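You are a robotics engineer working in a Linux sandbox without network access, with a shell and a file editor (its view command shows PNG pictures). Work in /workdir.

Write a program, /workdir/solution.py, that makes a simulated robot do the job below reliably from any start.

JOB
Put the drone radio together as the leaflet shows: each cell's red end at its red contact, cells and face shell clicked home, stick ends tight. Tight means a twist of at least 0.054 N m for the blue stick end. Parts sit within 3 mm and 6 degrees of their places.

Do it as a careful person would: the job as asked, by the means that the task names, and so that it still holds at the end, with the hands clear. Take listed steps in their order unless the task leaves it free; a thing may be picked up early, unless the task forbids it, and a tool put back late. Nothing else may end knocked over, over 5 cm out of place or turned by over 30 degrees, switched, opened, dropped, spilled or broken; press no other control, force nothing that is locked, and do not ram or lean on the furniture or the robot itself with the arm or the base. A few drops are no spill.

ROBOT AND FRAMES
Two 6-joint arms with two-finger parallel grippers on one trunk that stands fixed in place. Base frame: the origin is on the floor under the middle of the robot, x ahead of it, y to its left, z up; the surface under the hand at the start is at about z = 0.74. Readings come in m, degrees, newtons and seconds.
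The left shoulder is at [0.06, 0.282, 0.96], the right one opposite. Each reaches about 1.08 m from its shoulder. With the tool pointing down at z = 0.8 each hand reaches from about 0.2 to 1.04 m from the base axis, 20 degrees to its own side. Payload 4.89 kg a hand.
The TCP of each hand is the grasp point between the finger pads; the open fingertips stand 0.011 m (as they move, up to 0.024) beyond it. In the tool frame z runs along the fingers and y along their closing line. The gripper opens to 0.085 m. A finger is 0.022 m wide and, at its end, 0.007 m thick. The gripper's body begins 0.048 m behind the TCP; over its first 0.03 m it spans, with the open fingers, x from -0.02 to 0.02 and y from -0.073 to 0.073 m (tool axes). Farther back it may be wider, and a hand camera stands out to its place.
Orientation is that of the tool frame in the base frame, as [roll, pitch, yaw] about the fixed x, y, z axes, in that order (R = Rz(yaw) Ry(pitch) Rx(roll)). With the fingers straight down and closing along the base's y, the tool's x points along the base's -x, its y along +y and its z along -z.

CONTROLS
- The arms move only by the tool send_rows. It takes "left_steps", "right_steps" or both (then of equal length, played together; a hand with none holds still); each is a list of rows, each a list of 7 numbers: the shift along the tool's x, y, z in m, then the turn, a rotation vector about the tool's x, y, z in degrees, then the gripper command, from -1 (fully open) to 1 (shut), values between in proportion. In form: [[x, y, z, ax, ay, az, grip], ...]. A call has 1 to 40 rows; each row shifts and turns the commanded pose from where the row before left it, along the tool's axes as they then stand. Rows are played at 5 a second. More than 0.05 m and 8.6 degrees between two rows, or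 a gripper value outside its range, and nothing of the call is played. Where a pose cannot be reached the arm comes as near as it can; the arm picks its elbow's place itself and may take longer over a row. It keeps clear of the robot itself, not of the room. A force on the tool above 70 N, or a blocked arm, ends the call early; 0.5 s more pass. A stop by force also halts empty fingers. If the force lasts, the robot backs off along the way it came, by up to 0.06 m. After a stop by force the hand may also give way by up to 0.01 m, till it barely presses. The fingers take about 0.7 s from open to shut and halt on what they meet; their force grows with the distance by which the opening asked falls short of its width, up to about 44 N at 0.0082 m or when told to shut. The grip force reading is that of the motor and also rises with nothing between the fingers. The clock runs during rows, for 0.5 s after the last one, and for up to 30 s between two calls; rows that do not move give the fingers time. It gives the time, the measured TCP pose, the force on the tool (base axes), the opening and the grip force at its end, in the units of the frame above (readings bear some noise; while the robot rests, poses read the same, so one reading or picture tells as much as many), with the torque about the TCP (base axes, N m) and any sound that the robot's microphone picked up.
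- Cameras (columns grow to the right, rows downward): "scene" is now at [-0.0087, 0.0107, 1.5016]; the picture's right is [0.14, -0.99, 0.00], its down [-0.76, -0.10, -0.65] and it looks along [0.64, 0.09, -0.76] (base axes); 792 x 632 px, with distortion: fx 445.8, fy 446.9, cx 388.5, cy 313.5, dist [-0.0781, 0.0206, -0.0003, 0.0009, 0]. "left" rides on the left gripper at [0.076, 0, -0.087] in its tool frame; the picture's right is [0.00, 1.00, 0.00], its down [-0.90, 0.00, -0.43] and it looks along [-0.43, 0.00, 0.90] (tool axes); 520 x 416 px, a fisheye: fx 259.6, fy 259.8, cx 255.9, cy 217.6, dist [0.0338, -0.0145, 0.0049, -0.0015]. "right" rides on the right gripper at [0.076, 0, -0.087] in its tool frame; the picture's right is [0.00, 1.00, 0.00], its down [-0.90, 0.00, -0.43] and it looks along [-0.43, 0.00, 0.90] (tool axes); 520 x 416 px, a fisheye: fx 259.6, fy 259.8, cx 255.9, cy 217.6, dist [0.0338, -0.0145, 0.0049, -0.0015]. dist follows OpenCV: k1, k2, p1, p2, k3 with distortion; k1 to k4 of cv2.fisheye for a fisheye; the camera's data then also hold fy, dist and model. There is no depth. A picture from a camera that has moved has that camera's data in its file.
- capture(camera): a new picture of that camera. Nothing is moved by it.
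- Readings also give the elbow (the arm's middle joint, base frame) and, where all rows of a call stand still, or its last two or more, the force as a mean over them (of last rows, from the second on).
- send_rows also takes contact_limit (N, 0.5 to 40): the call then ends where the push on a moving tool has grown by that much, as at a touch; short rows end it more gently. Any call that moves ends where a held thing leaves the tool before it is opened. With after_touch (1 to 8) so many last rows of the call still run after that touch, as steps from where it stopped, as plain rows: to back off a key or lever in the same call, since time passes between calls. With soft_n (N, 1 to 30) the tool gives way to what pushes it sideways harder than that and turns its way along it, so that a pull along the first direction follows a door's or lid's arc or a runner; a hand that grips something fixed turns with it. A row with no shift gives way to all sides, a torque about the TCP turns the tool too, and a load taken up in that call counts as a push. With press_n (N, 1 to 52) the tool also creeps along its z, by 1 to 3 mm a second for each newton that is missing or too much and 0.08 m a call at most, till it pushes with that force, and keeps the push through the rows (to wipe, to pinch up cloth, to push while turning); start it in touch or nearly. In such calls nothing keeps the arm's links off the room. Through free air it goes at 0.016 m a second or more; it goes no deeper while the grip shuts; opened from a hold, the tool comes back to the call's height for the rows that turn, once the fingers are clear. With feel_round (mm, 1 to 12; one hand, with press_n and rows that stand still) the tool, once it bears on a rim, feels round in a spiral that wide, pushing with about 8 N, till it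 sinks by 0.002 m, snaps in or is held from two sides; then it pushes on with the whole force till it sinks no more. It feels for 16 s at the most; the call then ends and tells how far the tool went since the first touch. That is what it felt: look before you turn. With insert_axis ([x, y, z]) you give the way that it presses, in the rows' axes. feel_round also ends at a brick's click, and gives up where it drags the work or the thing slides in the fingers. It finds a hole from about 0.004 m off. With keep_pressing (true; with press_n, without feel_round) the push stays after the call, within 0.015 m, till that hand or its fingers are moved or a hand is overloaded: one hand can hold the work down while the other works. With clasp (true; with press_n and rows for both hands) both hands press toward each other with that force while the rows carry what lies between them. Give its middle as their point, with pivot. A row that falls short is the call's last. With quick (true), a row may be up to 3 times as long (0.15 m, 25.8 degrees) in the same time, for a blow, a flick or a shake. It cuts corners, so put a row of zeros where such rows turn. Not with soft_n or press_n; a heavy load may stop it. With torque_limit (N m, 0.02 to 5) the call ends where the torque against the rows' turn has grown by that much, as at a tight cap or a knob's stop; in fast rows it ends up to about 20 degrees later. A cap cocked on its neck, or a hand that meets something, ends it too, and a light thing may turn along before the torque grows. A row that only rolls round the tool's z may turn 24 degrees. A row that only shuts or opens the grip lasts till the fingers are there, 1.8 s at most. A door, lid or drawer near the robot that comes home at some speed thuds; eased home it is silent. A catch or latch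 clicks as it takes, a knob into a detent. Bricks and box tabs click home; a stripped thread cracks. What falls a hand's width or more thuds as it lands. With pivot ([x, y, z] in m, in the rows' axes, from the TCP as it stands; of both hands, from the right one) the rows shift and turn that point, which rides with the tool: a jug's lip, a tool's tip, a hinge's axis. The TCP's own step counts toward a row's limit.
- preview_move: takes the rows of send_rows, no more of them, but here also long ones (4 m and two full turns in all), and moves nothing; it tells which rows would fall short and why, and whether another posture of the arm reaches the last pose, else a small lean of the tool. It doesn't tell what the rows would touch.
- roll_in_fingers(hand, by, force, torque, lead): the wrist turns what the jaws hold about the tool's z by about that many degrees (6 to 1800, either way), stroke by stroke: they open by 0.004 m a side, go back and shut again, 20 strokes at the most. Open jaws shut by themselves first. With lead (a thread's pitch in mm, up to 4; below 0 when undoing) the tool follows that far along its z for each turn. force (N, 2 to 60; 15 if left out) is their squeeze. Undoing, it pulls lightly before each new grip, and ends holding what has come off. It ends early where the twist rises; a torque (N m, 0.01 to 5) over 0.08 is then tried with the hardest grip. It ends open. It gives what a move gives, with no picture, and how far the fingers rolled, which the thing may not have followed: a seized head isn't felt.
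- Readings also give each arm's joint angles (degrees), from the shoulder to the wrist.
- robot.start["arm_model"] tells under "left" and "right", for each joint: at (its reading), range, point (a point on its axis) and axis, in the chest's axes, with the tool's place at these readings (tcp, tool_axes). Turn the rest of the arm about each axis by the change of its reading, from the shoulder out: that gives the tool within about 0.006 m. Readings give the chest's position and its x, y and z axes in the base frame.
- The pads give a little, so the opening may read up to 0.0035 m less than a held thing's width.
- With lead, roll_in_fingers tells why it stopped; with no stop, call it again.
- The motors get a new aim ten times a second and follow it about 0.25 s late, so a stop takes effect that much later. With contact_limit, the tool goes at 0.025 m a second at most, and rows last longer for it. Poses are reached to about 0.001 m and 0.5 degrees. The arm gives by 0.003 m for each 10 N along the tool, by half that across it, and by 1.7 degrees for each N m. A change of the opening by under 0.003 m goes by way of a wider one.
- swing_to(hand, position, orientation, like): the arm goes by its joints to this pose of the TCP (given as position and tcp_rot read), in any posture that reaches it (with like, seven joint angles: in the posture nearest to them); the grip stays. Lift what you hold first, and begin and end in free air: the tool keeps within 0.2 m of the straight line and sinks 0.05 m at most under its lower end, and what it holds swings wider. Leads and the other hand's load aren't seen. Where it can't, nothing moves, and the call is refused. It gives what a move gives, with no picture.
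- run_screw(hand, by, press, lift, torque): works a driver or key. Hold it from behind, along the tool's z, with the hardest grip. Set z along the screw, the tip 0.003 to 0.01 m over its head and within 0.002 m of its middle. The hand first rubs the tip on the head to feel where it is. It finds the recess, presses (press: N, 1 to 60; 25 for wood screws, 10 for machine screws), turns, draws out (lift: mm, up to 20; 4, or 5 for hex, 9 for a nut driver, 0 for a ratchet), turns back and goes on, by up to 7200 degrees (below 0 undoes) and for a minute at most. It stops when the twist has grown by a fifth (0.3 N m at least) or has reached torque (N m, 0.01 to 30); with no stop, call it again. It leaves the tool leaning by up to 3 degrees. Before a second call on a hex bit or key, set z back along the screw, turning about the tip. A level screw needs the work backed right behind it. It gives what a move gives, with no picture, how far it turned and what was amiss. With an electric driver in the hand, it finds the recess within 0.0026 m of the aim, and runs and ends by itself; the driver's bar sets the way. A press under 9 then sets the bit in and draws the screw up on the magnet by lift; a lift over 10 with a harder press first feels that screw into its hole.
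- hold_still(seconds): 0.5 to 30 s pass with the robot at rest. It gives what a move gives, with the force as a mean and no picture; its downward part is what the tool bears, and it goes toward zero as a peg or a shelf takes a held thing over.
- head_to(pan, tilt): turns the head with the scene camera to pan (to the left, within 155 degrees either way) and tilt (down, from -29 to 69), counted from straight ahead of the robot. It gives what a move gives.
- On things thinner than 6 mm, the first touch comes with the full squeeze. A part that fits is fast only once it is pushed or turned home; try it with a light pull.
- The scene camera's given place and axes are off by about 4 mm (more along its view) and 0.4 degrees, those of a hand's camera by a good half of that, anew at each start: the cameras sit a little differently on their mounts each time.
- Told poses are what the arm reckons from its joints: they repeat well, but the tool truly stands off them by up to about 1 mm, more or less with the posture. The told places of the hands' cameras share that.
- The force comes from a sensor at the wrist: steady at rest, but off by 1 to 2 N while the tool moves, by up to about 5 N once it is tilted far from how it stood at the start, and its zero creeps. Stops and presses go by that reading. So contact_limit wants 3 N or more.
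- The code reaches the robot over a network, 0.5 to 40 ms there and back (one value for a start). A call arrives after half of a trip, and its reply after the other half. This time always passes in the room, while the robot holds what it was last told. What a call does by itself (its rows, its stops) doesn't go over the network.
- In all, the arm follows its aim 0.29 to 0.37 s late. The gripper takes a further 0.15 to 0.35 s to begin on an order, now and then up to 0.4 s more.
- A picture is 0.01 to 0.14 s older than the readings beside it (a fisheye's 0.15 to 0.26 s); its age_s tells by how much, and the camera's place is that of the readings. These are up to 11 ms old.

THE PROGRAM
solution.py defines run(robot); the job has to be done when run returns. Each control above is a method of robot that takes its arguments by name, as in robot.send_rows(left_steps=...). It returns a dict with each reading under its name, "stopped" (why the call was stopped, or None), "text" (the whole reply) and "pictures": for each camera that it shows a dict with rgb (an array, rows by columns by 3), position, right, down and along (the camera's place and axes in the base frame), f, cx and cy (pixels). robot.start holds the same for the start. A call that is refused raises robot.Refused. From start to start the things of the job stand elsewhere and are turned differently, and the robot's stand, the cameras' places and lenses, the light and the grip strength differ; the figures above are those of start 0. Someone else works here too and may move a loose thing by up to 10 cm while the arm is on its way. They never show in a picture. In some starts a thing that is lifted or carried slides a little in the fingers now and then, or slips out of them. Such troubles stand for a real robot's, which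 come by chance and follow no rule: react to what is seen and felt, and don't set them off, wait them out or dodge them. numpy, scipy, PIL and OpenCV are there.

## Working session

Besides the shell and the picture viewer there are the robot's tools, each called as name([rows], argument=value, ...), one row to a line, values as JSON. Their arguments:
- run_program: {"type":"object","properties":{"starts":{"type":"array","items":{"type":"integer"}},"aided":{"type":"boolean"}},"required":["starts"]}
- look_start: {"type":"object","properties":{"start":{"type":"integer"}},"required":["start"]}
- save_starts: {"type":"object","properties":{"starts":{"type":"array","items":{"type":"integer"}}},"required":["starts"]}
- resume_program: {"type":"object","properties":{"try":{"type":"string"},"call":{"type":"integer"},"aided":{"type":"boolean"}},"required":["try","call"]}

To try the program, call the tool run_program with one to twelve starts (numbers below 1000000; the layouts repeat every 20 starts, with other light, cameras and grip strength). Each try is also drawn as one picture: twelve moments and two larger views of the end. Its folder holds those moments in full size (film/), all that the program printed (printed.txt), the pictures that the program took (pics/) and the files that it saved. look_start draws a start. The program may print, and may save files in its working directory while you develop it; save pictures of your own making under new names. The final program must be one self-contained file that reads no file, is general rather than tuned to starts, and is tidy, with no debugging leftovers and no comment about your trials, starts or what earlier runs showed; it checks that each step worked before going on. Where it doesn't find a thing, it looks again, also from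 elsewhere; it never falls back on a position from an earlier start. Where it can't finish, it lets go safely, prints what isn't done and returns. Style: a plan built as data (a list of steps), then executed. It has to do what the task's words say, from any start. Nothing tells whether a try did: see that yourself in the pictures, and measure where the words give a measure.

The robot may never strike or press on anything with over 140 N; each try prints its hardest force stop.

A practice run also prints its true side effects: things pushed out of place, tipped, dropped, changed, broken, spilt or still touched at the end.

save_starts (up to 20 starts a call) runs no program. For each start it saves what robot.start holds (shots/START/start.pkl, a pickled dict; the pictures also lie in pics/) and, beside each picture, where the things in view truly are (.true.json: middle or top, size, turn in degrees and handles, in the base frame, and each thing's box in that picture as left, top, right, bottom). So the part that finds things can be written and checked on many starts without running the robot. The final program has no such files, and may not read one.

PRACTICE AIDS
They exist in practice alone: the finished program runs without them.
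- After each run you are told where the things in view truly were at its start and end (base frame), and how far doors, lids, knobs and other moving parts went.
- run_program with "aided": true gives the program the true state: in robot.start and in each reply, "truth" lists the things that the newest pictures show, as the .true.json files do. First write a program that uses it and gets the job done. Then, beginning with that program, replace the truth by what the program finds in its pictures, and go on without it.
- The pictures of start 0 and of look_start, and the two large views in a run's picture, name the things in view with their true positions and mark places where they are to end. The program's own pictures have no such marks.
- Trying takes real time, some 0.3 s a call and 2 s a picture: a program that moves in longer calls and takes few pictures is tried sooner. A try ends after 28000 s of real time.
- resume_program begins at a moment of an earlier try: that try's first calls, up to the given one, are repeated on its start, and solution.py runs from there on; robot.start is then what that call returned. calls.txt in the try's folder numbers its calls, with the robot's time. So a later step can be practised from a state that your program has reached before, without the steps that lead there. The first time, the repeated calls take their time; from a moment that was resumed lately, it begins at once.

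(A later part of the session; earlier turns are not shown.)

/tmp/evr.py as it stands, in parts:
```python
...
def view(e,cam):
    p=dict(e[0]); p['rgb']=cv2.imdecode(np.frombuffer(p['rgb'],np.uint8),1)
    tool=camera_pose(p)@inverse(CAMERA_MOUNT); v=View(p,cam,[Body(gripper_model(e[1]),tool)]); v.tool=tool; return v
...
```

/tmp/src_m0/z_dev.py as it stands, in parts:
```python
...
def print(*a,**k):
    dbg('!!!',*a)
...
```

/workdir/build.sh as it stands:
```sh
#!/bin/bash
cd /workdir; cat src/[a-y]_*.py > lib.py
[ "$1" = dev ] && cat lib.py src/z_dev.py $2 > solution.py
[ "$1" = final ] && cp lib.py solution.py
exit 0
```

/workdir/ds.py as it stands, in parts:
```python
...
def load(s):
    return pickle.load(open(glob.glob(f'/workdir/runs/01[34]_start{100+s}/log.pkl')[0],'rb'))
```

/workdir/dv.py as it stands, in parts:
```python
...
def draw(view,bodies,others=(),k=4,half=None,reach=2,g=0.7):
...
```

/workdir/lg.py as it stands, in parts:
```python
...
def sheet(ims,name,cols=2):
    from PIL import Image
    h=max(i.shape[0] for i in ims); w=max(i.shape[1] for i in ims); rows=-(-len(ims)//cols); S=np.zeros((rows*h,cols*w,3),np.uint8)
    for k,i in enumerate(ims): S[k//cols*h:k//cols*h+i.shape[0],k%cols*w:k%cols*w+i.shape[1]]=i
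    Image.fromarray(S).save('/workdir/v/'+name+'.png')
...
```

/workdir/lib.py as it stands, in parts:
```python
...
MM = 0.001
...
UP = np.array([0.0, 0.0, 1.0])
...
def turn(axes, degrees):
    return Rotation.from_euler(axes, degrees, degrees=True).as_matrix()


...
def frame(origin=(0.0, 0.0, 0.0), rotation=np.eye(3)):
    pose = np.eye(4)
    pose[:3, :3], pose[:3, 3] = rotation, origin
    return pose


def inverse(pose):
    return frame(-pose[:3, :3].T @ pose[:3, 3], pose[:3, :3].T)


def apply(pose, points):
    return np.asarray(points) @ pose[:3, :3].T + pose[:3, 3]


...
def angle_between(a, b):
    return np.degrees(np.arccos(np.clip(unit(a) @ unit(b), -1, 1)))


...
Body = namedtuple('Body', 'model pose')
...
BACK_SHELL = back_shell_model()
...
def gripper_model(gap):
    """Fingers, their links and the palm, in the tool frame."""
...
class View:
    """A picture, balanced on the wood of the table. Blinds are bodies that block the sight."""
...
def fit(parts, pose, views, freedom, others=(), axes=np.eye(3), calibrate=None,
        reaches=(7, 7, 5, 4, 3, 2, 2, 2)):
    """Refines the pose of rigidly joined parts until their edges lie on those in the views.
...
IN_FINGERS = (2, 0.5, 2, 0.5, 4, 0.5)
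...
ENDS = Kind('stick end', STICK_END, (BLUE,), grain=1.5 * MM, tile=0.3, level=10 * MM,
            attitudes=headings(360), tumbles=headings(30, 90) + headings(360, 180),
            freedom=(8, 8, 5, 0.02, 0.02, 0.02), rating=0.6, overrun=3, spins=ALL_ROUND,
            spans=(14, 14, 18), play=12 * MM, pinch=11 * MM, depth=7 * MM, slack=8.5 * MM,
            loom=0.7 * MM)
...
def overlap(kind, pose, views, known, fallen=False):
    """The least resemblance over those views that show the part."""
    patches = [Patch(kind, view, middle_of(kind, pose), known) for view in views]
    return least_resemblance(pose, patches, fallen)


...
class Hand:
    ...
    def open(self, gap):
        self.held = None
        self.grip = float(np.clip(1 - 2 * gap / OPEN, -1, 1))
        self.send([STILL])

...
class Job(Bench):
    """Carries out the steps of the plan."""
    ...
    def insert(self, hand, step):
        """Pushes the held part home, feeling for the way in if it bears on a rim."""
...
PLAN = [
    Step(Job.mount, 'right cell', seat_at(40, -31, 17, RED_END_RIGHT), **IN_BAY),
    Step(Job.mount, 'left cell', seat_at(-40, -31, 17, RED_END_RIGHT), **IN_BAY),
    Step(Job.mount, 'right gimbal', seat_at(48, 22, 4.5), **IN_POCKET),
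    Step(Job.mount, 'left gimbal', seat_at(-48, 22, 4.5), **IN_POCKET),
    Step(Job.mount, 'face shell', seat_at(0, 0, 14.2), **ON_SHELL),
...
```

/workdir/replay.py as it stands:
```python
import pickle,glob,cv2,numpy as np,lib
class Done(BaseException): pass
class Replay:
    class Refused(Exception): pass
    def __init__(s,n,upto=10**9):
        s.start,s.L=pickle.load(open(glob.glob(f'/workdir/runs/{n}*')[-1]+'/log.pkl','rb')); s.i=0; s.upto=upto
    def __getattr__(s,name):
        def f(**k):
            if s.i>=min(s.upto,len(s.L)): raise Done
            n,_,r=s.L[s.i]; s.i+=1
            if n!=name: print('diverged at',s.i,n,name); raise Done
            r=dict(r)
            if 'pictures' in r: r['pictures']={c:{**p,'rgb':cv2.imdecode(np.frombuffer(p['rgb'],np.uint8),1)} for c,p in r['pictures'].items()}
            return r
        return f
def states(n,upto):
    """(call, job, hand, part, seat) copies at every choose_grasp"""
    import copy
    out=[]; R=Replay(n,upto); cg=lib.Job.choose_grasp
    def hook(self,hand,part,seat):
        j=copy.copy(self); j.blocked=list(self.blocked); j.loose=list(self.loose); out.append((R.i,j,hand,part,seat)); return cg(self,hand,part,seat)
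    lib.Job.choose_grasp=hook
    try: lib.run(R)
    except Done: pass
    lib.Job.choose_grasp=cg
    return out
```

View /workdir/v/a.png

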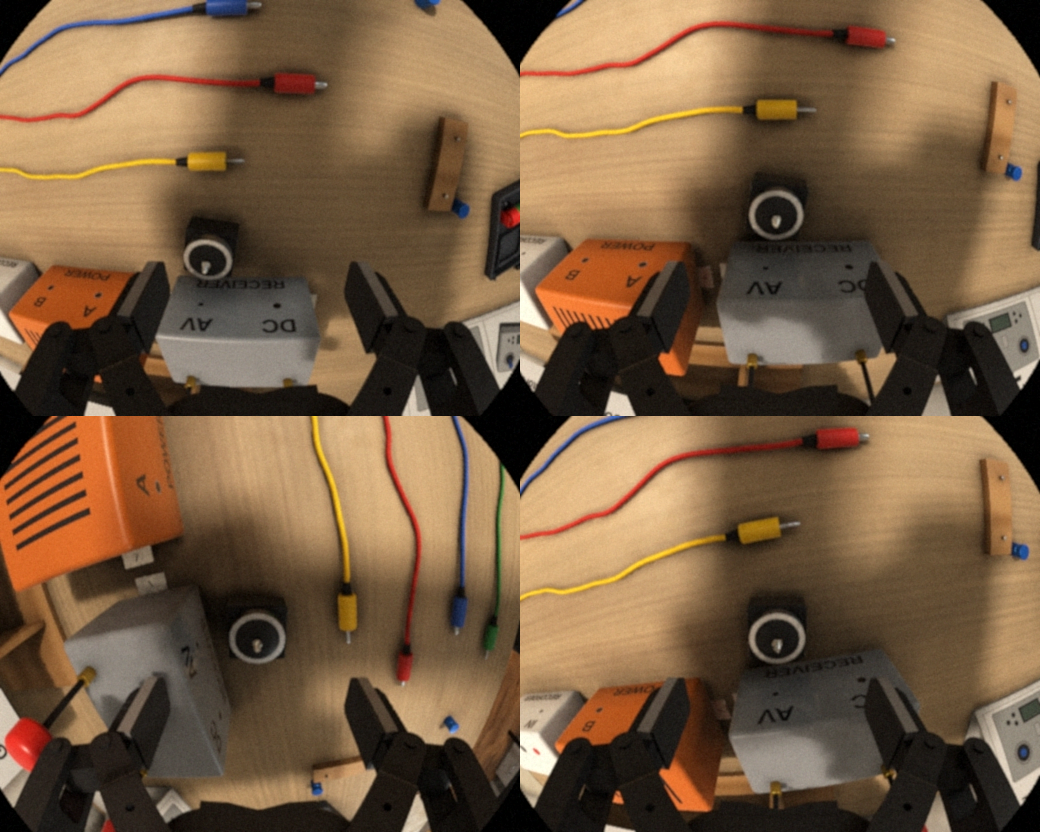

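```bash
cd /workdir; sed -n 175,204p runs/046_start604/out.txt | grep -v '^   T' | cut -c1-200; echo ======; grep -n '!!!\|grasp \[\|set_down\|held 0\|>>>' runs/046_start615/out.txt | sed -n '/left stick end/,$p' | cut -c1-170 | head -70
```

```text
   !!! mount the right gimbal: the gimbal has been moved
#101 t211 move<travel<go [14] l p[718.2,145.1,845.3] r[179.8,0.1,179.9] F[-0.6,0.54,0.61] Tz0.0 g85.3/0 
#102 capture left look<look_from<look_twice
#103 t213 move<travel<go [6] l p[753.5,109.6,844.8] r[-179.8,0.0,180.0] F[-0.37,0.33,0.37] Tz0.01 g85.3/0 
#104 capture left look<look_from<look_twice
   fit measure_radio back 2 [714.1, 144.9, 740.0] [-66.4, -0.0, -0.0] d [0.1, -0.1, -0.0] 0.0deg q0.76
   fit rate gimbal 2 [750.1, 110.5, 736.6] [-66.4, -2.4, -0.5] d [-3.4, 0.8, -7.9] 2.5deg q0.12
   >>> right gimbal 0.05 [-2.1 -2.8 -7.9] 2.5
#105 t217 move<travel<go [12] l p[691.0,-104.8,844.8] r[180.0,0.0,180.0] F[-0.64,0.07,0.46] Tz0.0 g85.3/0 
#106 capture left look<look_from<look_twice
#107 t219 move<travel<go [7] l p[727.0,-139.5,844.4] r[180.0,0.0,180.0] F[-0.41,0.2,0.47] Tz0.01 g85.3/0 
#108 capture left look<look_from<look_twice
   sight gimbal 2  0.61 [744, -233, 763] 
#109 t224 move<travel<go [9] l p[708.6,-197.7,904.4] r[180.0,0.0,180.0] F[-0.77,0.34,0.61] Tz0.01 g85.3/0 
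#110 capture left look<look_from<look_twice
#111 t225 move<travel<go [7] l p[715.9,-205.2,904.4] r[-179.9,0.1,180.0] F[-0.8,0.3,-0.1] Tz0.01 g85.3/0 left hand out of reach,approached as far as the arm can: row 2 (row 2: joint 3 at its end (1 is
   !!! mount the right gimbal: the left arm was stopped: out of reach
#112 t229 move<travel<go [13] l p[719.4,144.7,845.2] r[-179.9,0.2,180.0] F[-0.68,0.57,0.47] Tz0.01 g85.3/0 
#113 capture left look<look_from<look_twice
#114 t231 move<travel<go [6] l p[752.8,109.5,845.1] r[180.0,0.1,180.0] F[-0.59,0.2,0.42] Tz-0.01 g85.3/0 
#115 capture left look<look_from<look_twice
   fit measure_radio back 2 [714.0, 144.7, 740.0] [-66.4, -0.0, -0.0] d [-0.1, -0.2, -0.0] 0.0deg q0.77
   fit rate gimbal 2 [749.7, 110.1, 737.0] [-66.4, -2.5, -0.4] d [-3.7, 0.6, -7.5] 2.5deg q0.11
======
376:   !!! mount the left stick end: the fingers missed the stick end
388:   >>> left stick end 0.0 [-1.7  1.3  2.7] 0.8
415:   grasp [566.2, -182.8, 768.4] [-165.0, 0.0, 180.0] h-15 [14.  26.   8.5]
427:   held 0.66 [-0.6, 0.7, -0.1] [-0.0, 0.7, 0.0]
432:   held 0.83 [-0.7, 0.2, -0.7] [0.0, 3.5, -0.0]
447:   >>> left stick end 0.0 [-0.   1.1  3. ] 0.4
448:   !!! mount the left stick end: it is not home
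457:   >>> left stick end 0.0 [-0.2  1.2  3.1] 0.4
477:   grasp [559.6, 94.1, 806.9] [0.5, -0.0, -0.866] h0 [14. 26.  0.]
486:   !!! mount the left stick end: the stick end has to be taken afresh
488:#275 t594 feel<set_down<free_hands [19,4] l p[564.5,203.3,761.9] r[-179.6,-59.8,-90.5] F[2.2,-0.4,1.3] Tz-0.24 g12.1/31 stopped in row 15 (left hand): TOUCH
500:   >>> left stick end 0.0 [-0.9  1.2  3. ] 0.6
523:   grasp [564.2, 179.0, 767.7] [89.8, -0.1, -165.0] h90 [14.  26.   4.2]
532:   !!! mount the left stick end: the stick end has to be taken afresh
534:#296 t648 feel<set_down<free_hands [19,4] l p[563.4,202.9,767.2] r[179.9,15.3,90.3] F[0.6,-0.6,0.7] Tz-0.03 g14.0/31 stopped in row 15 (left hand): TOUCH
546:   >>> left stick end 0.0 [0.4 1.  3.1] 0.4
569:   grasp [563.2, 186.2, 768.1] [0.019, 0.5, -0.866] h88 [14.  26.   2.5]
578:   !!! mount the left stick end: the stick end has to be taken afresh
580:#317 t691 feel<set_down<free_hands [19,4] l p[563.6,203.3,761.6] r[-179.5,-60.2,-90.3] F[2.0,-0.3,1.1] Tz-0.23 g12.1/31 stopped in row 15 (left hand): TOUCH
592:   >>> left stick end 0.0 [0.8 1.1 3.4] 0.4
612:   grasp [554.2, 183.0, 768.1] [0.5, -0.0, -0.866] h0 [14. 26.  4.]
621:   !!! mount the left stick end: the stick end has to be taken afresh
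623:#336 t733 feel<set_down<free_hands [19,4] l p[552.3,204.1,761.8] r[-179.3,-59.7,-90.1] F[1.7,-0.4,1.5] Tz-0.18 g12.1/31 stopped in row 15 (left hand): TOUCH
635:   >>> left stick end 0.0 [-0.8  1.2  2.7] 0.5
658:   grasp [552.4, 177.7, 768.1] [-0.006, 0.5, -0.866] h91 [14. 26.  2.]
667:   !!! mount the left stick end: the stick end has to be taken afresh
669:   !!! mount the left stick end: the stick end slipped out of the fingers
681:   >>> left stick end 0.0 [0.6 0.9 2.8] 0.4
704:   grasp [558.3, 173.1, 768.1] [-0.056, -0.497, -0.866] h-96 [14.  26.   1.5]
713:   !!! mount the left stick end: the stick end has to be taken afresh
715:#377 t833 feel<set_down<free_hands [19,4] l p[564.6,203.6,761.6] r[-179.9,-60.0,-90.2] F[1.6,0.1,0.8] Tz-0.17 g12.1/31 stopped in row 15 (left hand): TOUCH
727:   >>> left stick end 0.0 [-1.   1.3  3.2] 0.7
747:   grasp [556.0, 183.7, 768.1] [0.5, 0.0, -0.866] h-0 [14.  26.   1.9]
756:   !!! mount the left stick end: the stick end has to be taken afresh
758:#396 t876 feel<set_down<free_hands [19,4] l p[551.7,204.1,761.9] r[-179.7,-59.8,-90.3] F[1.3,-0.4,1.3] Tz-0.15 g12.1/31 stopped in row 15 (left hand): TOUCH
770:   >>> left stick end 0.0 [-0.7  1.3  3.3] 0.7
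793:   grasp [551.7, 178.6, 768.1] [-0.001, 0.5, -0.866] h90 [14.  26.   2.6]
802:   !!! mount the left stick end: the stick end has to be taken afresh
804:#417 t922 feel<set_down<free_hands [19,4] l p[551.9,203.1,763.5] r[179.8,-53.4,-119.4] F[2.1,-2.1,0.5] Tz-0.28 g14.0/31 stopped in row 15 (left hand): TOUCH
816:   >>> left stick end 0.0 [1.3 0.8 2.9] 0.5
826:   grasp [543.2, 187.6, 767.8] [180.0, 0.0, -180.0] h0 [14.  26.   8.5]
838:   held 0.81 [-0.2, 0.4, -0.3] [-0.0, 0.6, 0.1]
843:   held 0.86 [-1.0, 0.3, -0.6] [-0.0, 1.5, 0.0]
858:   >>> left stick end 0.94 [ 0.4 -1.2 -0.1] 1.7
896:   >>> left stick end 0.95 [ 0.1 -0.4 -0.6] 0.6
898:   !!! The radio is together.
```

```bash
cd /workdir; python - <<'E'
import re
L=open('runs/046_start615/out.txt').read().split('\n')
last=''
for n,l in enumerate(L[350:830],351):
    if l.startswith('   T '):
        e=re.findall(r'ck end\[[^\]]*\]y-?\d+t\d+',l); e=[x for x in e if '[582,' not in x and '[583,' not in x and '[581,' not in x]
        if e!=last: print(n,'   T',e); last=e
    elif re.search(r'!!!|grasp \[|pick<mount \[1\d|shut<pick|set_down|let_go<release \[1\].*g2|insert',l): print(n,l[:165])
E
```

```text
351    T ['ck end[537,-125,749]y-45t0']
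367    grasp [536.1, -124.6, 768.5] [180.0, 0.0, 180.0] h0 [14.  26.   8.5]
374 #224 t504 feel<pick<mount [13,4] l p[536.2,-124.8,768.6] r[-179.9,-0.1,180.0] F[0.31,-0.52,0.14] Tz-0.01 g25.7/0 
375 #225 t505 open<shut<pick [1] l p[536.2,-124.8,768.6] r[-179.9,-0.1,180.0] F[0.17,-0.51,0.06] Tz-0.01 g0.0/24 
376    !!! mount the left stick end: the fingers missed the stick end
382    T ['ck end[567,-183,749]y-43t0']
415    grasp [566.2, -182.8, 768.4] [-165.0, 0.0, 180.0] h-15 [14.  26.   8.5]
422 #245 t536 feel<pick<mount [12,4] l p[566.2,-182.3,768.6] r[-179.7,0.0,165.0] F[0.43,-0.8,0.35] Tz-0.02 g26.5/0 
423 #246 t537 open<shut<pick [1] l p[566.2,-182.3,768.9] r[-179.7,0.1,165.0] F[0.34,-0.57,0.74] Tz-0.02 g14.0/31 
426    T ['ck end[594,93,814]y-34t2']
431    T ['ck end[590,92,808]y-34t3']
434 #251 t548 move<insert<mount [5] l p[588.8,91.3,824.4] r[-179.7,5.3,173.2] F[0.27,0.0,0.44] Tz-0.03 g14.0/30 
435 #252 t550 feel<insert<mount [11,5] l p[588.9,91.2,817.2] r[-179.7,5.3,173.2] F[0.6,-0.2,1.5] Tz-0.02 g14.0/31 stopped in row 7 (left hand): TOUCH
436 #253 t551 open<let_go<release [1] l p[588.9,91.2,817.2] r[-179.7,5.3,173.2] F[0.42,-0.18,0.67] Tz-0.01 g22.2/0 
441    T ['ck end[568,94,783]y-163t180']
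448    !!! mount the left stick end: it is not home
477    grasp [559.6, 94.1, 806.9] [0.5, -0.0, -0.866] h0 [14. 26.  0.]
484 #272 t582 feel<pick<mount [13,4] l p[561.0,93.4,807.1] r[-179.9,30.1,-179.8] F[-0.93,1.89,1.57] Tz-0.2 g26.1/0 
485 #273 t583 open<shut<pick [1] l p[561.0,93.4,807.1] r[-179.9,30.1,-179.9] F[-1.01,2.04,1.48] Tz-0.2 g12.1/31 
486    !!! mount the left stick end: the stick end has to be taken afresh
488 #275 t594 feel<set_down<free_hands [19,4] l p[564.5,203.3,761.9] r[-179.6,-59.8,-90.5] F[2.2,-0.4,1.3] Tz-0.24 g12.1/31 stopped in row 15 (left hand): TOUCH
489 #276 t595 open<let_go<release [1] l p[564.5,203.3,761.9] r[-179.7,-59.8,-90.5] F[1.83,-0.39,0.93] Tz-0.25 g20.3/0 
494    T ['ck end[565,185,747]y10t86']
523    grasp [564.2, 179.0, 767.7] [89.8, -0.1, -165.0] h90 [14.  26.   4.2]
530 #293 t633 feel<pick<mount [13,4] l p[564.2,178.0,767.8] r[-179.8,14.9,-89.7] F[-0.21,-0.41,-0.1] Tz-0.01 g26.5/0 
531 #294 t635 open<shut<pick [1] l p[564.1,178.1,767.9] r[-179.8,14.4,-89.7] F[-0.33,-0.33,-0.24] Tz-0.02 g14.0/31 
532    !!! mount the left stick end: the stick end has to be taken afresh
534 #296 t648 feel<set_down<free_hands [19,4] l p[563.4,202.9,767.2] r[179.9,15.3,90.3] F[0.6,-0.6,0.7] Tz-0.03 g14.0/31 stopped in row 15 (left hand): TOUCH
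535 #297 t649 open<let_go<release [1] l p[563.4,202.9,767.2] r[179.9,15.3,90.3] F[0.64,-0.53,0.42] Tz-0.03 g21.5/0 
540    T ['ck end[564,196,747]y-171t86']
569    grasp [563.2, 186.2, 768.1] [0.019, 0.5, -0.866] h88 [14.  26.   2.5]
576 #314 t680 feel<pick<mount [12,4] l p[563.7,186.9,767.9] r[-179.7,29.6,-91.6] F[-1.14,-0.22,-0.44] Tz-0.1 g25.7/0 
577 #315 t681 open<shut<pick [1] l p[563.7,186.9,768.0] r[-179.7,29.7,-91.6] F[-1.18,0.06,-0.03] Tz-0.1 g12.1/31 
578    !!! mount the left stick end: the stick end has to be taken afresh
580 #317 t691 feel<set_down<free_hands [19,4] l p[563.6,203.3,761.6] r[-179.5,-60.2,-90.3] F[2.0,-0.3,1.1] Tz-0.23 g12.1/31 stopped in row 15 (left hand): TOUCH
581 #318 t692 open<let_go<release [1] l p[563.5,203.3,761.6] r[-179.5,-60.2,-90.3] F[1.76,-0.34,0.75] Tz-0.24 g20.3/0 
586    T ['ck end[564,182,749]y113t180']
612    grasp [554.2, 183.0, 768.1] [0.5, -0.0, -0.866] h0 [14. 26.  4.]
619 #333 t720 feel<pick<mount [12,4] l p[553.0,182.5,768.2] r[-179.8,30.3,-179.7] F[-0.98,1.84,1.3] Tz-0.19 g26.1/0 
620 #334 t721 open<shut<pick [1] l p[553.0,182.5,768.2] r[-179.8,30.3,-179.7] F[-1.08,1.88,1.33] Tz-0.21 g12.1/31 
621    !!! mount the left stick end: the stick end has to be taken afresh
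623 #336 t733 feel<set_down<free_hands [19,4] l p[552.3,204.1,761.8] r[-179.3,-59.7,-90.1] F[1.7,-0.4,1.5] Tz-0.18 g12.1/31 stopped in row 15 (left hand): TOUCH
624 #337 t734 open<let_go<release [1] l p[552.3,204.1,761.8] r[-179.3,-59.7,-90.2] F[1.8,-0.07,1.07] Tz-0.21 g20.3/0 
629    T ['ck end[553,188,747]y179t86']
658    grasp [552.4, 177.7, 768.1] [-0.006, 0.5, -0.866] h91 [14. 26.  2.]
665 #354 t772 feel<pick<mount [12,4] l p[553.4,177.8,767.7] r[-179.7,30.0,-88.3] F[-0.85,-0.33,-0.44] Tz-0.07 g25.7/0 
666 #355 t773 open<shut<pick [1] l p[553.3,177.8,767.7] r[-179.7,30.0,-88.3] F[-0.96,-0.42,-0.43] Tz-0.09 g14.4/31 
667    !!! mount the left stick end: the stick end has to be taken afresh
669    !!! mount the left stick end: the stick end slipped out of the fingers
675    T ['ck end[558,163,747]y175t86']
704    grasp [558.3, 173.1, 768.1] [-0.056, -0.497, -0.866] h-96 [14.  26.   1.5]
711 #374 t819 feel<pick<mount [13,4] l p[558.6,171.8,768.1] r[-179.9,30.0,84.4] F[1.21,-0.17,0.21] Tz-0.09 g25.7/0 
712 #375 t820 open<shut<pick [1] l p[558.6,171.8,768.0] r[-179.9,30.0,84.4] F[1.08,-0.2,0.16] Tz-0.09 g12.1/31 
713    !!! mount the left stick end: the stick end has to be taken afresh
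715 #377 t833 feel<set_down<free_hands [19,4] l p[564.6,203.6,761.6] r[-179.9,-60.0,-90.2] F[1.6,0.1,0.8] Tz-0.17 g12.1/31 stopped in row 15 (left hand): TOUCH
716 #378 t835 open<let_go<release [1] l p[564.6,203.6,761.6] r[-179.9,-60.0,-90.2] F[1.41,-0.02,0.77] Tz-0.18 g20.3/0 
721    T ['ck end[565,183,749]y21t180']
747    grasp [556.0, 183.7, 768.1] [0.5, 0.0, -0.866] h-0 [14.  26.   1.9]
754 #393 t863 feel<pick<mount [12,4] l p[557.0,183.7,768.6] r[180.0,30.2,-179.6] F[-1.14,2.51,1.25] Tz-0.24 g25.7/0 
755 #394 t865 open<shut<pick [1] l p[557.0,183.7,768.6] r[180.0,30.2,-179.6] F[-1.08,2.54,1.35] Tz-0.24 g12.1/30 
756    !!! mount the left stick end: the stick end has to be taken afresh
758 #396 t876 feel<set_down<free_hands [19,4] l p[551.7,204.1,761.9] r[-179.7,-59.8,-90.3] F[1.3,-0.4,1.3] Tz-0.15 g12.1/31 stopped in row 15 (left hand): TOUCH
759 #397 t877 open<let_go<release [1] l p[551.6,204.1,761.9] r[-179.7,-59.8,-90.3] F[1.31,-0.11,0.86] Tz-0.17 g20.3/0 
764    T ['ck end[552,188,747]y-170t86']
793    grasp [551.7, 178.6, 768.1] [-0.001, 0.5, -0.866] h90 [14.  26.   2.6]
800 #414 t911 feel<pick<mount [12,4] l p[551.5,178.1,767.0] r[179.9,29.7,-89.6] F[-0.86,-0.01,-0.08] Tz-0.1 g26.5/0 
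801 #415 t912 open<shut<pick [1] l p[551.5,178.0,767.0] r[179.8,30.2,-89.6] F[-0.87,0.0,-0.11] Tz-0.08 g14.0/31 
802    !!! mount the left stick end: the stick end has to be taken afresh
804 #417 t922 feel<set_down<free_hands [19,4] l p[551.9,203.1,763.5] r[179.8,-53.4,-119.4] F[2.1,-2.1,0.5] Tz-0.28 g14.0/31 stopped in row 15 (left hand): TOUCH
805 #418 t923 open<let_go<release [1] l p[551.9,203.1,763.5] r[179.8,-53.4,-119.4] F[2.09,-1.92,-0.14] Tz-0.3 g21.5/0 
810    T ['ck end[544,187,749]y-148t0']
826    grasp [543.2, 187.6, 767.8] [180.0, 0.0, -180.0] h0 [14.  26.   8.5]
```

```bash
cd /workdir; sed -n '383,390p;423,447p' runs/046_start615/out.txt | cut -c1-260 | sed 's/shell\[5[67][0-9],4[0-9],751\]//'; sed -n '546,568p' runs/046_start615/out.txt | grep -v '^   T' | cut -c1-170
```

```text
#231 t516 move<travel<go [8] l p[593.7,91.7,845.3] r[-179.9,0.4,-179.5] F[0.18,-0.18,0.16] Tz-0.03 g85.0/0 
#232 capture left look<look_from<look_twice
   T  y-96t0 gimbal[594,91,766]y174t0 gimbal[583,-4,766]y172t0 m cell[540,89,757]y-97t10 m cell[531,10,757]y-97t0  shell[566,46,771]y-97t0 ck end[567,-183,749]y-43t0 ck end[583,-4,790]y-44t0
   fit measure_radio back 2 [566.1, 47.0, 739.9] [-96.6, 0.0, -0.0] d [0.2, 0.2, -0.0] 0.0deg q0.89
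   fit rate end 2 [594.9, 93.7, 786.1] [-96.6, 0.6, -0.6] d [1.5, 1.6, 2.7] 0.8deg q0.04
   >>> left stick end 0.0 [-1.7  1.3  2.7] 0.8
#233 t520 move<travel<go [12] l p[501.2,-89.4,844.8] r[-179.9,-0.1,180.0] F[0.21,-0.34,-0.16] Tz-0.02 g85.0/0 
#234 capture left look<look_from<look_twice
#246 t537 open<shut<pick [1] l p[566.2,-182.3,768.9] r[-179.7,0.1,165.0] F[0.34,-0.57,0.74] Tz-0.02 g14.0/31 
#247 t542 move<travel<go [21] l p[593.6,92.4,834.2] r[-179.7,0.2,173.6] F[0.35,-0.78,-0.23] Tz-0.02 g14.0/31 
#248 capture left look<look_from<bring
   T  y-96t0 gimbal[594,91,766]y174t0 gimbal[583,-4,766]y172t0 m cell[540,89,757]y-97t10 m cell[531,10,757]y-97t0  shell[566,46,771]y-97t0 ck end[594,93,814]y-34t2 ck end[583,-4,790]y-44t0
   held 0.66 [-0.6, 0.7, -0.1] [-0.0, 0.7, 0.0]
   fit measure_radio back 1 [566.2, 47.0, 739.9] [-96.7, 0.0, -0.0] d [0.1, -0.0, -0.0] 0.0deg q0.99
#249 t545 move<travel<go [5] l p[589.5,92.0,827.2] r[-179.6,1.6,173.7] F[0.85,-0.25,-0.13] Tz-0.01 g14.0/31 
#250 capture left look<look_from<bring
   T  y-96t0 gimbal[594,91,766]y174t0 gimbal[583,-4,766]y172t0 m cell[540,89,757]y-97t10 m cell[531,10,757]y-97t0  shell[566,46,771]y-97t0 ck end[590,92,808]y-34t3 ck end[583,-4,790]y-44t0
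   held 0.83 [-0.7, 0.2, -0.7] [0.0, 3.5, -0.0]
   fit measure_radio back 1 [566.0, 46.8, 739.9] [-96.7, 0.0, 0.0] d [-0.2, -0.2, -0.0] 0.0deg q0.98
#251 t548 move<insert<mount [5] l p[588.8,91.3,824.4] r[-179.7,5.3,173.2] F[0.27,0.0,0.44] Tz-0.03 g14.0/30 
#252 t550 feel<insert<mount [11,5] l p[588.9,91.2,817.2] r[-179.7,5.3,173.2] F[0.6,-0.2,1.5] Tz-0.02 g14.0/31 stopped in row 7 (left hand): TOUCH
#253 t551 open<let_go<release [1] l p[588.9,91.2,817.2] r[-179.7,5.3,173.2] F[0.42,-0.18,0.67] Tz-0.01 g22.2/0 
#254 t553 move<let_go<release [6] l p[585.2,92.1,846.7] r[-179.7,5.3,173.2] F[0.17,-0.09,-0.31] Tz-0.03 g22.2/0 
#255 t554 open<let_go<release [1] l p[585.2,92.1,846.8] r[-179.7,5.3,173.2] F[0.34,-0.28,-0.31] Tz-0.03 g85.0/0 
#256 t556 move<travel<go [6] l p[557.8,126.7,844.6] r[-179.8,-0.2,179.9] F[0.21,-0.47,-0.11] Tz-0.01 g85.0/0 
#257 capture left look<look_from<look_twice
   T  y-96t0 gimbal[594,91,766]y174t0 gimbal[583,-4,766]y172t0 m cell[540,89,757]y-97t10 m cell[531,10,757]y-97t0  shell[566,46,771]y-97t0 ck end[568,94,783]y-163t180 ck end[583,-4,790]y-44t0
#258 t558 move<travel<go [8] l p[594.2,92.5,845.5] r[-179.9,0.3,-179.6] F[0.37,-0.28,-0.14] Tz-0.01 g85.0/0 
#259 capture left look<look_from<look_twice
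   T  y-96t0 gimbal[594,91,766]y174t0 gimbal[583,-4,766]y172t0 m cell[540,89,757]y-97t10 m cell[531,10,757]y-97t0  shell[566,46,771]y-97t0 ck end[568,94,783]y-163t180 ck end[583,-4,790]y-44t0
   fit measure_radio back 2 [566.1, 46.9, 739.9] [-96.6, 0.0, 0.0] d [0.1, 0.1, -0.0] 0.0deg q0.87
   fit rate end 2 [594.6, 92.0, 786.4] [-96.6, 0.4, 0.0] d [1.1, -0.1, 3.0] 0.4deg q0.05
   >>> left stick end 0.0 [-0.   1.1  3. ] 0.4
   >>> left stick end 0.0 [0.4 1.  3.1] 0.4
#304 t663 move<travel<go [10] l p[528.4,229.8,844.1] r[-179.9,-0.1,-179.7] F[0.41,-0.43,-0.13] Tz-0.02 g85.0/0 
#305 capture left look<look_from<look_twice
#306 t665 move<travel<go [7] l p[563.5,195.2,845.5] r[-179.9,-0.1,-179.8] F[0.47,-0.39,-0.23] Tz-0.01 g85.0/0 
#307 capture left look<look_from<look_twice
   sight stick end 2  0.08 [553, 198, 755] 
   sight stick end 2 fallen 0.89 [564, 196, 746] [0.06, 1.0, -0.03]
   fit rate end 2 [563.3, 187.0, 746.3] [0.065, 0.998, -0.028] d [-0.1, 0.7, -0.0] 3.9deg q0.97
   fit rate end 2 [563.4, 187.0, 746.2] [0.066, 0.997, -0.028] d [-1.7, 0.7, 2.7] 4.0deg q0.97
   fit rate end 2 [563.4, 187.0, 746.3] [0.064, 0.998, -0.029] d [-1.7, 0.7, 2.9] 4.0deg q0.98
   fit rate end 2 [564.6, 205.3, 745.9] [-0.076, -0.997, 0.024] d [-0.5, 0.8, 2.5] 4.6deg q0.95
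   fit rate end 2 [563.2, 187.0, 746.5] [0.105, 0.99, -0.093] d [2.7, -0.5, 3.1] 24.5deg q1.00
   fit rate end 2 [563.4, 187.0, 746.3] [0.064, 0.998, -0.029] d [-1.7, 0.7, 2.9] 4.0deg q0.98
   fit rate end 2 [563.4, 187.0, 746.2] [0.066, 0.997, -0.028] d [-1.7, 0.7, 2.7] 4.0deg q0.97
   fit rate end 2 [564.6, 205.3, 745.9] [-0.076, -0.997, 0.024] d [-0.5, 0.8, 2.5] 4.6deg q0.95
   fit rate end 2 [563.2, 187.0, 746.6] [0.104, 0.99, -0.094] d [3.4, -0.5, 1.4] 24.6deg q1.00
#308 t672 move<travel<go [21] l p[561.4,148.9,828.7] r[-179.8,29.7,-93.6] F[-0.95,0.18,-0.13] Tz-0.08 g85.0/0 
#309 capture left look<look_from<look_along
   fit rate end 3 [563.5, 187.1, 746.8] [0.027, 1.0, -0.008] d [0.1, 0.2, 0.5] 2.4deg q0.99
   fit rate end 3 [564.0, 205.7, 747.6] [-0.039, -0.999, -0.033] d [-0.0, 0.3, 0.9] 2.5deg q0.90
```

```bash
cd /workdir; cat > /tmp/q4.py <<'E'
import glob,re,numpy as np,collections
TH={'cell':0.54,'gimbal':0.456,'face':0.48,'end':0.72}
S=collections.defaultdict(list)
for f in sorted(glob.glob('/workdir/runs/0[34]*/out.txt')+glob.glob('/workdir/runs/02[6-9]*/out.txt')):
    run=f.split('/')[3]; L=open(f).read().split('\n'); g=None
    for n,l in enumerate(L):
        if (m:=re.search(r' g([\d.]+)/\d',l)): g=float(m[1])
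        if l.startswith('#') and 'capture' in l and 'bring' in l:
            H=[]; k=n+1
            while not L[k].startswith('#') and k<len(L)-1:
                if L[k].startswith('   held'): H.append(L[k][8:])
                k+=1
            if not H: continue
            kind='gimbal' if g>35 else 'face' if g>20 or g<12.9 else 'cell' if g>16.3 else 'end'
            r=float(H[0].split()[0]); S[kind].append((r,run,l.split()[0],H))
for k,v in S.items():
    r=np.array([x[0] for x in v]); print(k,len(v),np.percentile(r,[1,5,10,25,50]).round(2),'below',np.sum(r<=TH[k]))
    for x in [x for x in v if x[0]<=TH[k]][-16:]: print('   ',x[1],x[2],' | '.join(x[3]))
E
python /tmp/q4.py
```

```text
cell 650 [0.59 0.64 0.68 0.75 0.8 ] below 1
    041_start539 #59 0.53 [0.1, 0.1, -0.6] [-0.0, 0.9, 0.0] | 0.54 [0.9, 0.0, 0.0] [-0.1, -2.0, 0.0]
gimbal 584 [0.43 0.58 0.62 0.66 0.71] below 8
    039_start531 #168 0.44 [-0.2, 0.2, 0.6] [-0.0, 0.3, 0.1]
    040_start534 #251 0.13 [3.9, -0.2, -0.9] [-0.0, -8.6, -0.1] | 0.65 [0.4, -0.1, 7.0] [-0.0, 2.7, -0.2]
    040_start539 #215 0.22 [-1.5, 0.5, -1.4] [0.0, -2.5, 0.1] | 0.53 [-6.9, 0.4, 0.6] [-0.0, 7.8, 0.2]
    041_start554 #198 0.44 [-0.7, -0.1, 1.0] [0.2, 0.1, -0.1] | 0.47 [-1.5, -0.1, 2.2] [-0.0, -1.8, -0.0]
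    041_start559 #230 0.4 [-0.8, 0.3, 1.1] [-0.0, 0.3, 0.1]
    043_start549 #187 0.29 [-1.4, 1.5, -1.0] [0.0, -2.1, 0.7]
    043_start549 #189 0.31 [0.9, 0.3, -0.5] [0.0, -2.6, 0.3]
    045_start574 #150 0.41 [-0.7, 0.6, 1.0] [-0.1, 0.4, 0.3]
face 317 [0.38 0.52 0.56 0.61 0.66] below 10
    027_start150 #189 0.39 [6.6, 0.1, 11.3] [0.0, -15.3, 0.1]
    027_start216 #164 0.4 [6.1, 0.3, 10.8] [0.0, -14.7, 0.1]
    028_start137 #194 0.4 [7.4, 0.1, 9.9] [0.0, -10.7, 0.0]
    028_start213 #182 0.38 [7.7, 0.3, 10.3] [0.0, -11.6, 0.2]
    028_start220 #129 0.47 [6.2, 0.3, 13.6] [0.0, -13.8, 0.1]
    028_start221 #133 0.38 [7.8, 0.3, 9.8] [0.0, -11.1, 0.1]
    028_start221 #135 0.46 [-1.2, 0.0, 5.0] [0.0, -9.9, 0.0]
    030_start254 #325 0.38 [-0.1, 0.3, 0.0] [0.0, -0.1, 0.0]
    030_start254 #611 0.35 [-0.7, 0.2, -0.4] [-0.0, 0.0, 0.0]
    030_start254 #613 0.45 [0.2, 0.1, 0.2] [0.0, -0.4, 0.0]
end 551 [0.68 0.78 0.81 0.89 0.94] below 15
    026_start206 #236 0.69 [0.5, 0.7, 0.5] [-0.0, 0.4, 0.1]
    027_start215 #385 0.68 [-0.3, 0.2, -0.3] [0.0, 1.4, -0.0]
    029_start227 #228 0.67 [-0.8, 0.8, 2.5] [-0.0, 0.0, 0.1]
    029_start238 #163 0.69 [-3.9, 0.9, 6.3] [0.0, 2.6, -0.1]
    038_start515 #154 0.72 [-0.1, -0.0, -0.1] [0.0, 0.2, -0.0]
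    043_start553 #474 0.42 [1.2, 0.1, 0.7] [-0.0, -0.7, 0.0] | 0.73 [-0.0, 0.1, -1.6] [-0.0, 11.6, 0.0]
    043_start557 #457 0.69 [0.4, 0.4, 0.2] [-0.0, 0.0, 0.1] | 0.75 [2.7, 0.5, -0.3] [0.0, -5.7, 0.1]
    044_start561 #481 0.25 [-0.0, 0.1, 0.1] [0.0, -0.4, 0.0]
    044_start565 #326 0.6 [0.9, 0.0, 0.9] [-0.0, -1.3, -0.0]
    045_start576 #717 0.71 [0.6, 0.0, 0.4] [-0.0, -1.3, -0.0] | 0.85 [3.0, 0.1, 0.1] [0.0, -8.5, 0.0]
    045_start577 #452 0.69 [0.5, 0.1, -0.2] [0.0, 1.3, -0.0] | 0.76 [-3.8, 0.2, 2.0] [-0.0, 8.5, 0.0]
    046_start576 #252 0.71 [0.5, 0.3, 0.3] [0.0, -0.7, 0.1] | 0.78 [3.0, 0.2, -0.1] [0.0, -6.8, 0.0]
    046_start596 #207 0.68 [0.7, 0.4, 0.6] [0.0, -0.9, 0.1] | 0.76 [-0.6, 0.4, 2.6] [0.0, -1.7, 0.1]
    046_start596 #238 0.53 [-0.3, 0.4, -0.1] [0.0, -0.2, 0.0]
    046_start615 #248 0.66 [-0.6, 0.7, -0.1] [-0.0, 0.7, 0.0]
```

```bash
cd /workdir; ./build.sh final; cat > /tmp/q5.py <<'E'
import sys; sys.path.insert(0,'/workdir')
import os; os.environ['OMP_NUM_THREADS']='1'; os.environ['OPENBLAS_NUM_THREADS']='1'
import replay,lib,pickle,copy,numpy as np
from multiprocessing import Pool
def one(n):
    R=replay.Replay(n); out=[]; wu=lib.Job.weigh_up
    def hook(self,hand,view):
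        if hand.held.kind is lib.ENDS:
            tr=R.L[R.i-1][2].get('truth'); 
            out.append((n,R.i,hand.pose,hand.held.pose,view.image,view.told,view.camera,view.focal,view.centre,view.dist,hand.gap,self.radio,{k:v[1] for k,v in self.mounted.items()},tr))
        return wu(self,hand,view)
    lib.Job.weigh_up=hook
    try: lib.run(R)
    except replay.Done: pass
    lib.Job.weigh_up=wu
    return out
with Pool(2) as p: C=sum(p.map(one,['046_start615','046_start596','046_start576','046_start611'],chunksize=1),[])
pickle.dump(C,open('/tmp/endc.pkl','wb')); print([(c[0],c[1]) for c in C])
E
time python /tmp/q5.py | tail -3
```

```text
mount the right gimbal: the gimbal slipped out of the fingers
The radio is together.
[('046_start615', 173), ('046_start615', 175), ('046_start615', 248), ('046_start615', 250), ('046_start615', 436), ('046_start615', 438), ('046_start596', 207), ('046_start596', 209), ('046_start596', 238), ('046_start596', 240), ('046_start596', 292), ('046_start596', 294), ('046_start576', 252), ('046_start576', 254), ('046_start576', 316), ('046_start576', 318), ('046_start611', 173), ('046_start611', 175), ('046_start611', 227), ('046_start611', 229)]
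real	2m59.681s
user	5m24.224s
sys	0m17.006s
```

```bash
cd /workdir; cat > /tmp/q6.py <<'E'
import sys; sys.path.insert(0,'/workdir')
from lg import *
import lib
C=pickle.load(open('/tmp/endc.pkl','rb')); ims=[]
MOD={s.name:s.kind.model for s in PLAN}; MOD['back shell']=BACK_SHELL
def mk(c):
    n,i,tool,in_tool,image,told,cam,focal,centre,dist,gap,radio,mounted,tr=c
    v=View.__new__(View); v.camera,v.blinds,v.told,v.fisheye,v.focal,v.centre,v.dist,v.image=cam,[Body(gripper_model(gap),tool)],told,True,focal,centre,dist,image
    return v,[Body(MOD[k],radio@p) for k,p in mounted.items()]
if __name__=='__main__':
  for c in C:
    n,i,tool,in_tool,*_,tr=c
    if i not in (173,248,207,238,252,292): continue
    v,B=mk(c); kind=ENDS; pinch=frame(apply(in_tool,UP*kind.pinch)); res=[]
    t=min((t for t in tr if t['name']=='blue stick end'),key=lambda t:np.linalg.norm(t['centre']-tool[:3,3]))
    for down,across,tilt in itertools.product((0,4,8),(0,5,-5),(0,10,-10)):
        slide=frame(np.array([across,0,down])*MM,turn('y',tilt)); guess=tool@pinch@slide@inverse(pinch)@in_tool
        pose,q=fit([(kind.model,I)],guess,[v],IN_FINGERS,B,tool[:3,:3]); ov=overlap(kind,pose,[v],B)
        res.append((q*ov,q,ov,(down,across,tilt),pose))
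    print(n,i,'gap',round(c[10]*1000,1),'truth in tool',apply(inverse(tool),t['centre'])*1000,t['tilt'],'prior',apply(in_tool,kind.model.middle)*1000)
    for r in [res[0]]+sorted(res,key=lambda r:-r[0])[:3]: print('   %.2f q%.2f ov%.2f'%r[:3],r[3],apply(inverse(tool)@r[4],kind.model.middle)*1000,'%.1f'%angle_between(r[4][:3,2],UP))
    ims+=[draw(v,[Body(kind.model,res[0][4])],B,k=5,half=32,g=0.8),draw(v,[Body(kind.model,max(res,key=lambda r:r[0])[4])],B,k=5,half=32,g=0.8)]
  sheet(ims,'a',4)
E
python /tmp/q6.py
```

```text
046_start615 173 gap 14.0 truth in tool [ 0.67 -0.71 20.47] 1 prior [ 0.18  0.01 22.85]
   0.93 q0.96 ov0.96 (0, 0, 0) [ 0.18  0.34 22.2 ] 1.1
   0.95 q0.99 ov0.96 (0, 5, -10) [ 1.97  0.4  19.85] 4.5
   0.93 q0.95 ov0.97 (4, 0, 0) [-1.65  0.24 24.58] 2.8
   0.93 q0.96 ov0.96 (0, 0, 0) [ 0.18  0.34 22.2 ] 1.1
046_start615 248 gap 14.0 truth in tool [-0.44  0.53 20.24] 2 prior [ 0.6   0.01 19.49]
   0.66 q0.69 ov0.94 (0, 0, 0) [ 0.22  0.74 19.37] 0.6
   0.71 q0.73 ov0.97 (4, -5, 0) [-3.53  0.72 23.81] 1.5
   0.69 q0.72 ov0.96 (8, -5, 10) [-5.34  0.76 26.17] 10.4
   0.69 q0.73 ov0.95 (8, 0, 10) [-3.33  0.68 23.96] 11.3
046_start596 207 gap 14.0 truth in tool [-0.2   0.37 18.47] 1 prior [-0.3   0.   18.83]
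   0.68 q0.71 ov0.96 (0, 0, 0) [ 0.14  0.4  19.4 ] 0.5
   0.76 q0.78 ov0.98 (0, -5, 0) [-1.41  0.37 21.37] 1.3
   0.73 q0.74 ov0.99 (4, -5, 0) [-3.3   0.43 23.85] 0.5
   0.69 q0.71 ov0.97 (0, 0, -10) [ 0.54  0.38 18.95] 7.3
046_start596 238 gap 14.0 truth in tool [-1.17  0.01 23.42] 2 prior [-0.01  0.01 23.77]
   0.53 q0.56 ov0.94 (0, 0, 0) [-0.39  0.36 23.71] 0.3
   0.63 q0.66 ov0.95 (0, 0, -10) [ 0.06  0.56 23.42] 6.5
   0.60 q0.62 ov0.96 (4, 0, -10) [-1.85  0.58 26.05] 5.1
   0.59 q0.61 ov0.97 (4, -5, 0) [-3.54  0.49 28.27] 1.2
046_start596 292 gap 14.0 truth in tool [-0.6  -0.5  19.39] 1 prior [-0.53  0.01 18.8 ]
   0.91 q0.95 ov0.96 (0, 0, 0) [ 0.07  0.15 19.45] 0.7
   0.95 q0.97 ov0.98 (8, -5, 10) [-5.18  0.02 26.35] 10.2
   0.94 q0.96 ov0.98 (4, 0, 0) [-1.69  0.13 21.84] 1.3
   0.94 q0.96 ov0.97 (0, -5, 0) [-1.25  0.15 21.24] 0.5
046_start576 252 gap 13.9 truth in tool [ 0.04 -0.01 17.97] 1 prior [ 0.13  0.   18.98]
   0.71 q0.73 ov0.97 (0, 0, 0) [ 0.39  0.3  19.25] 0.8
   0.79 q0.82 ov0.96 (0, 5, -10) [ 2.25  0.25 16.82] 6.8
   0.78 q0.81 ov0.97 (0, 0, -10) [ 0.83  0.16 18.74] 6.9
   0.78 q0.79 ov0.98 (0, -5, 0) [-0.97  0.28 21.09] 1.0
046_start611 173 gap 13.9 truth in tool [ 0.54  0.26 19.  ] 1 prior [-0.1  -0.   19.38]
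   0.97 q1.00 ov0.97 (0, 0, 0) [ 0.34 -0.17 19.03] 1.3
   0.99 q1.00 ov0.99 (4, -5, 0) [-2.84 -0.15 23.25] 2.8
   0.99 q1.00 ov0.99 (8, 0, 0) [-3.05 -0.15 23.69] 4.8
   0.99 q1.00 ov0.99 (4, 0, 0) [-1.36 -0.14 21.36] 3.2
```

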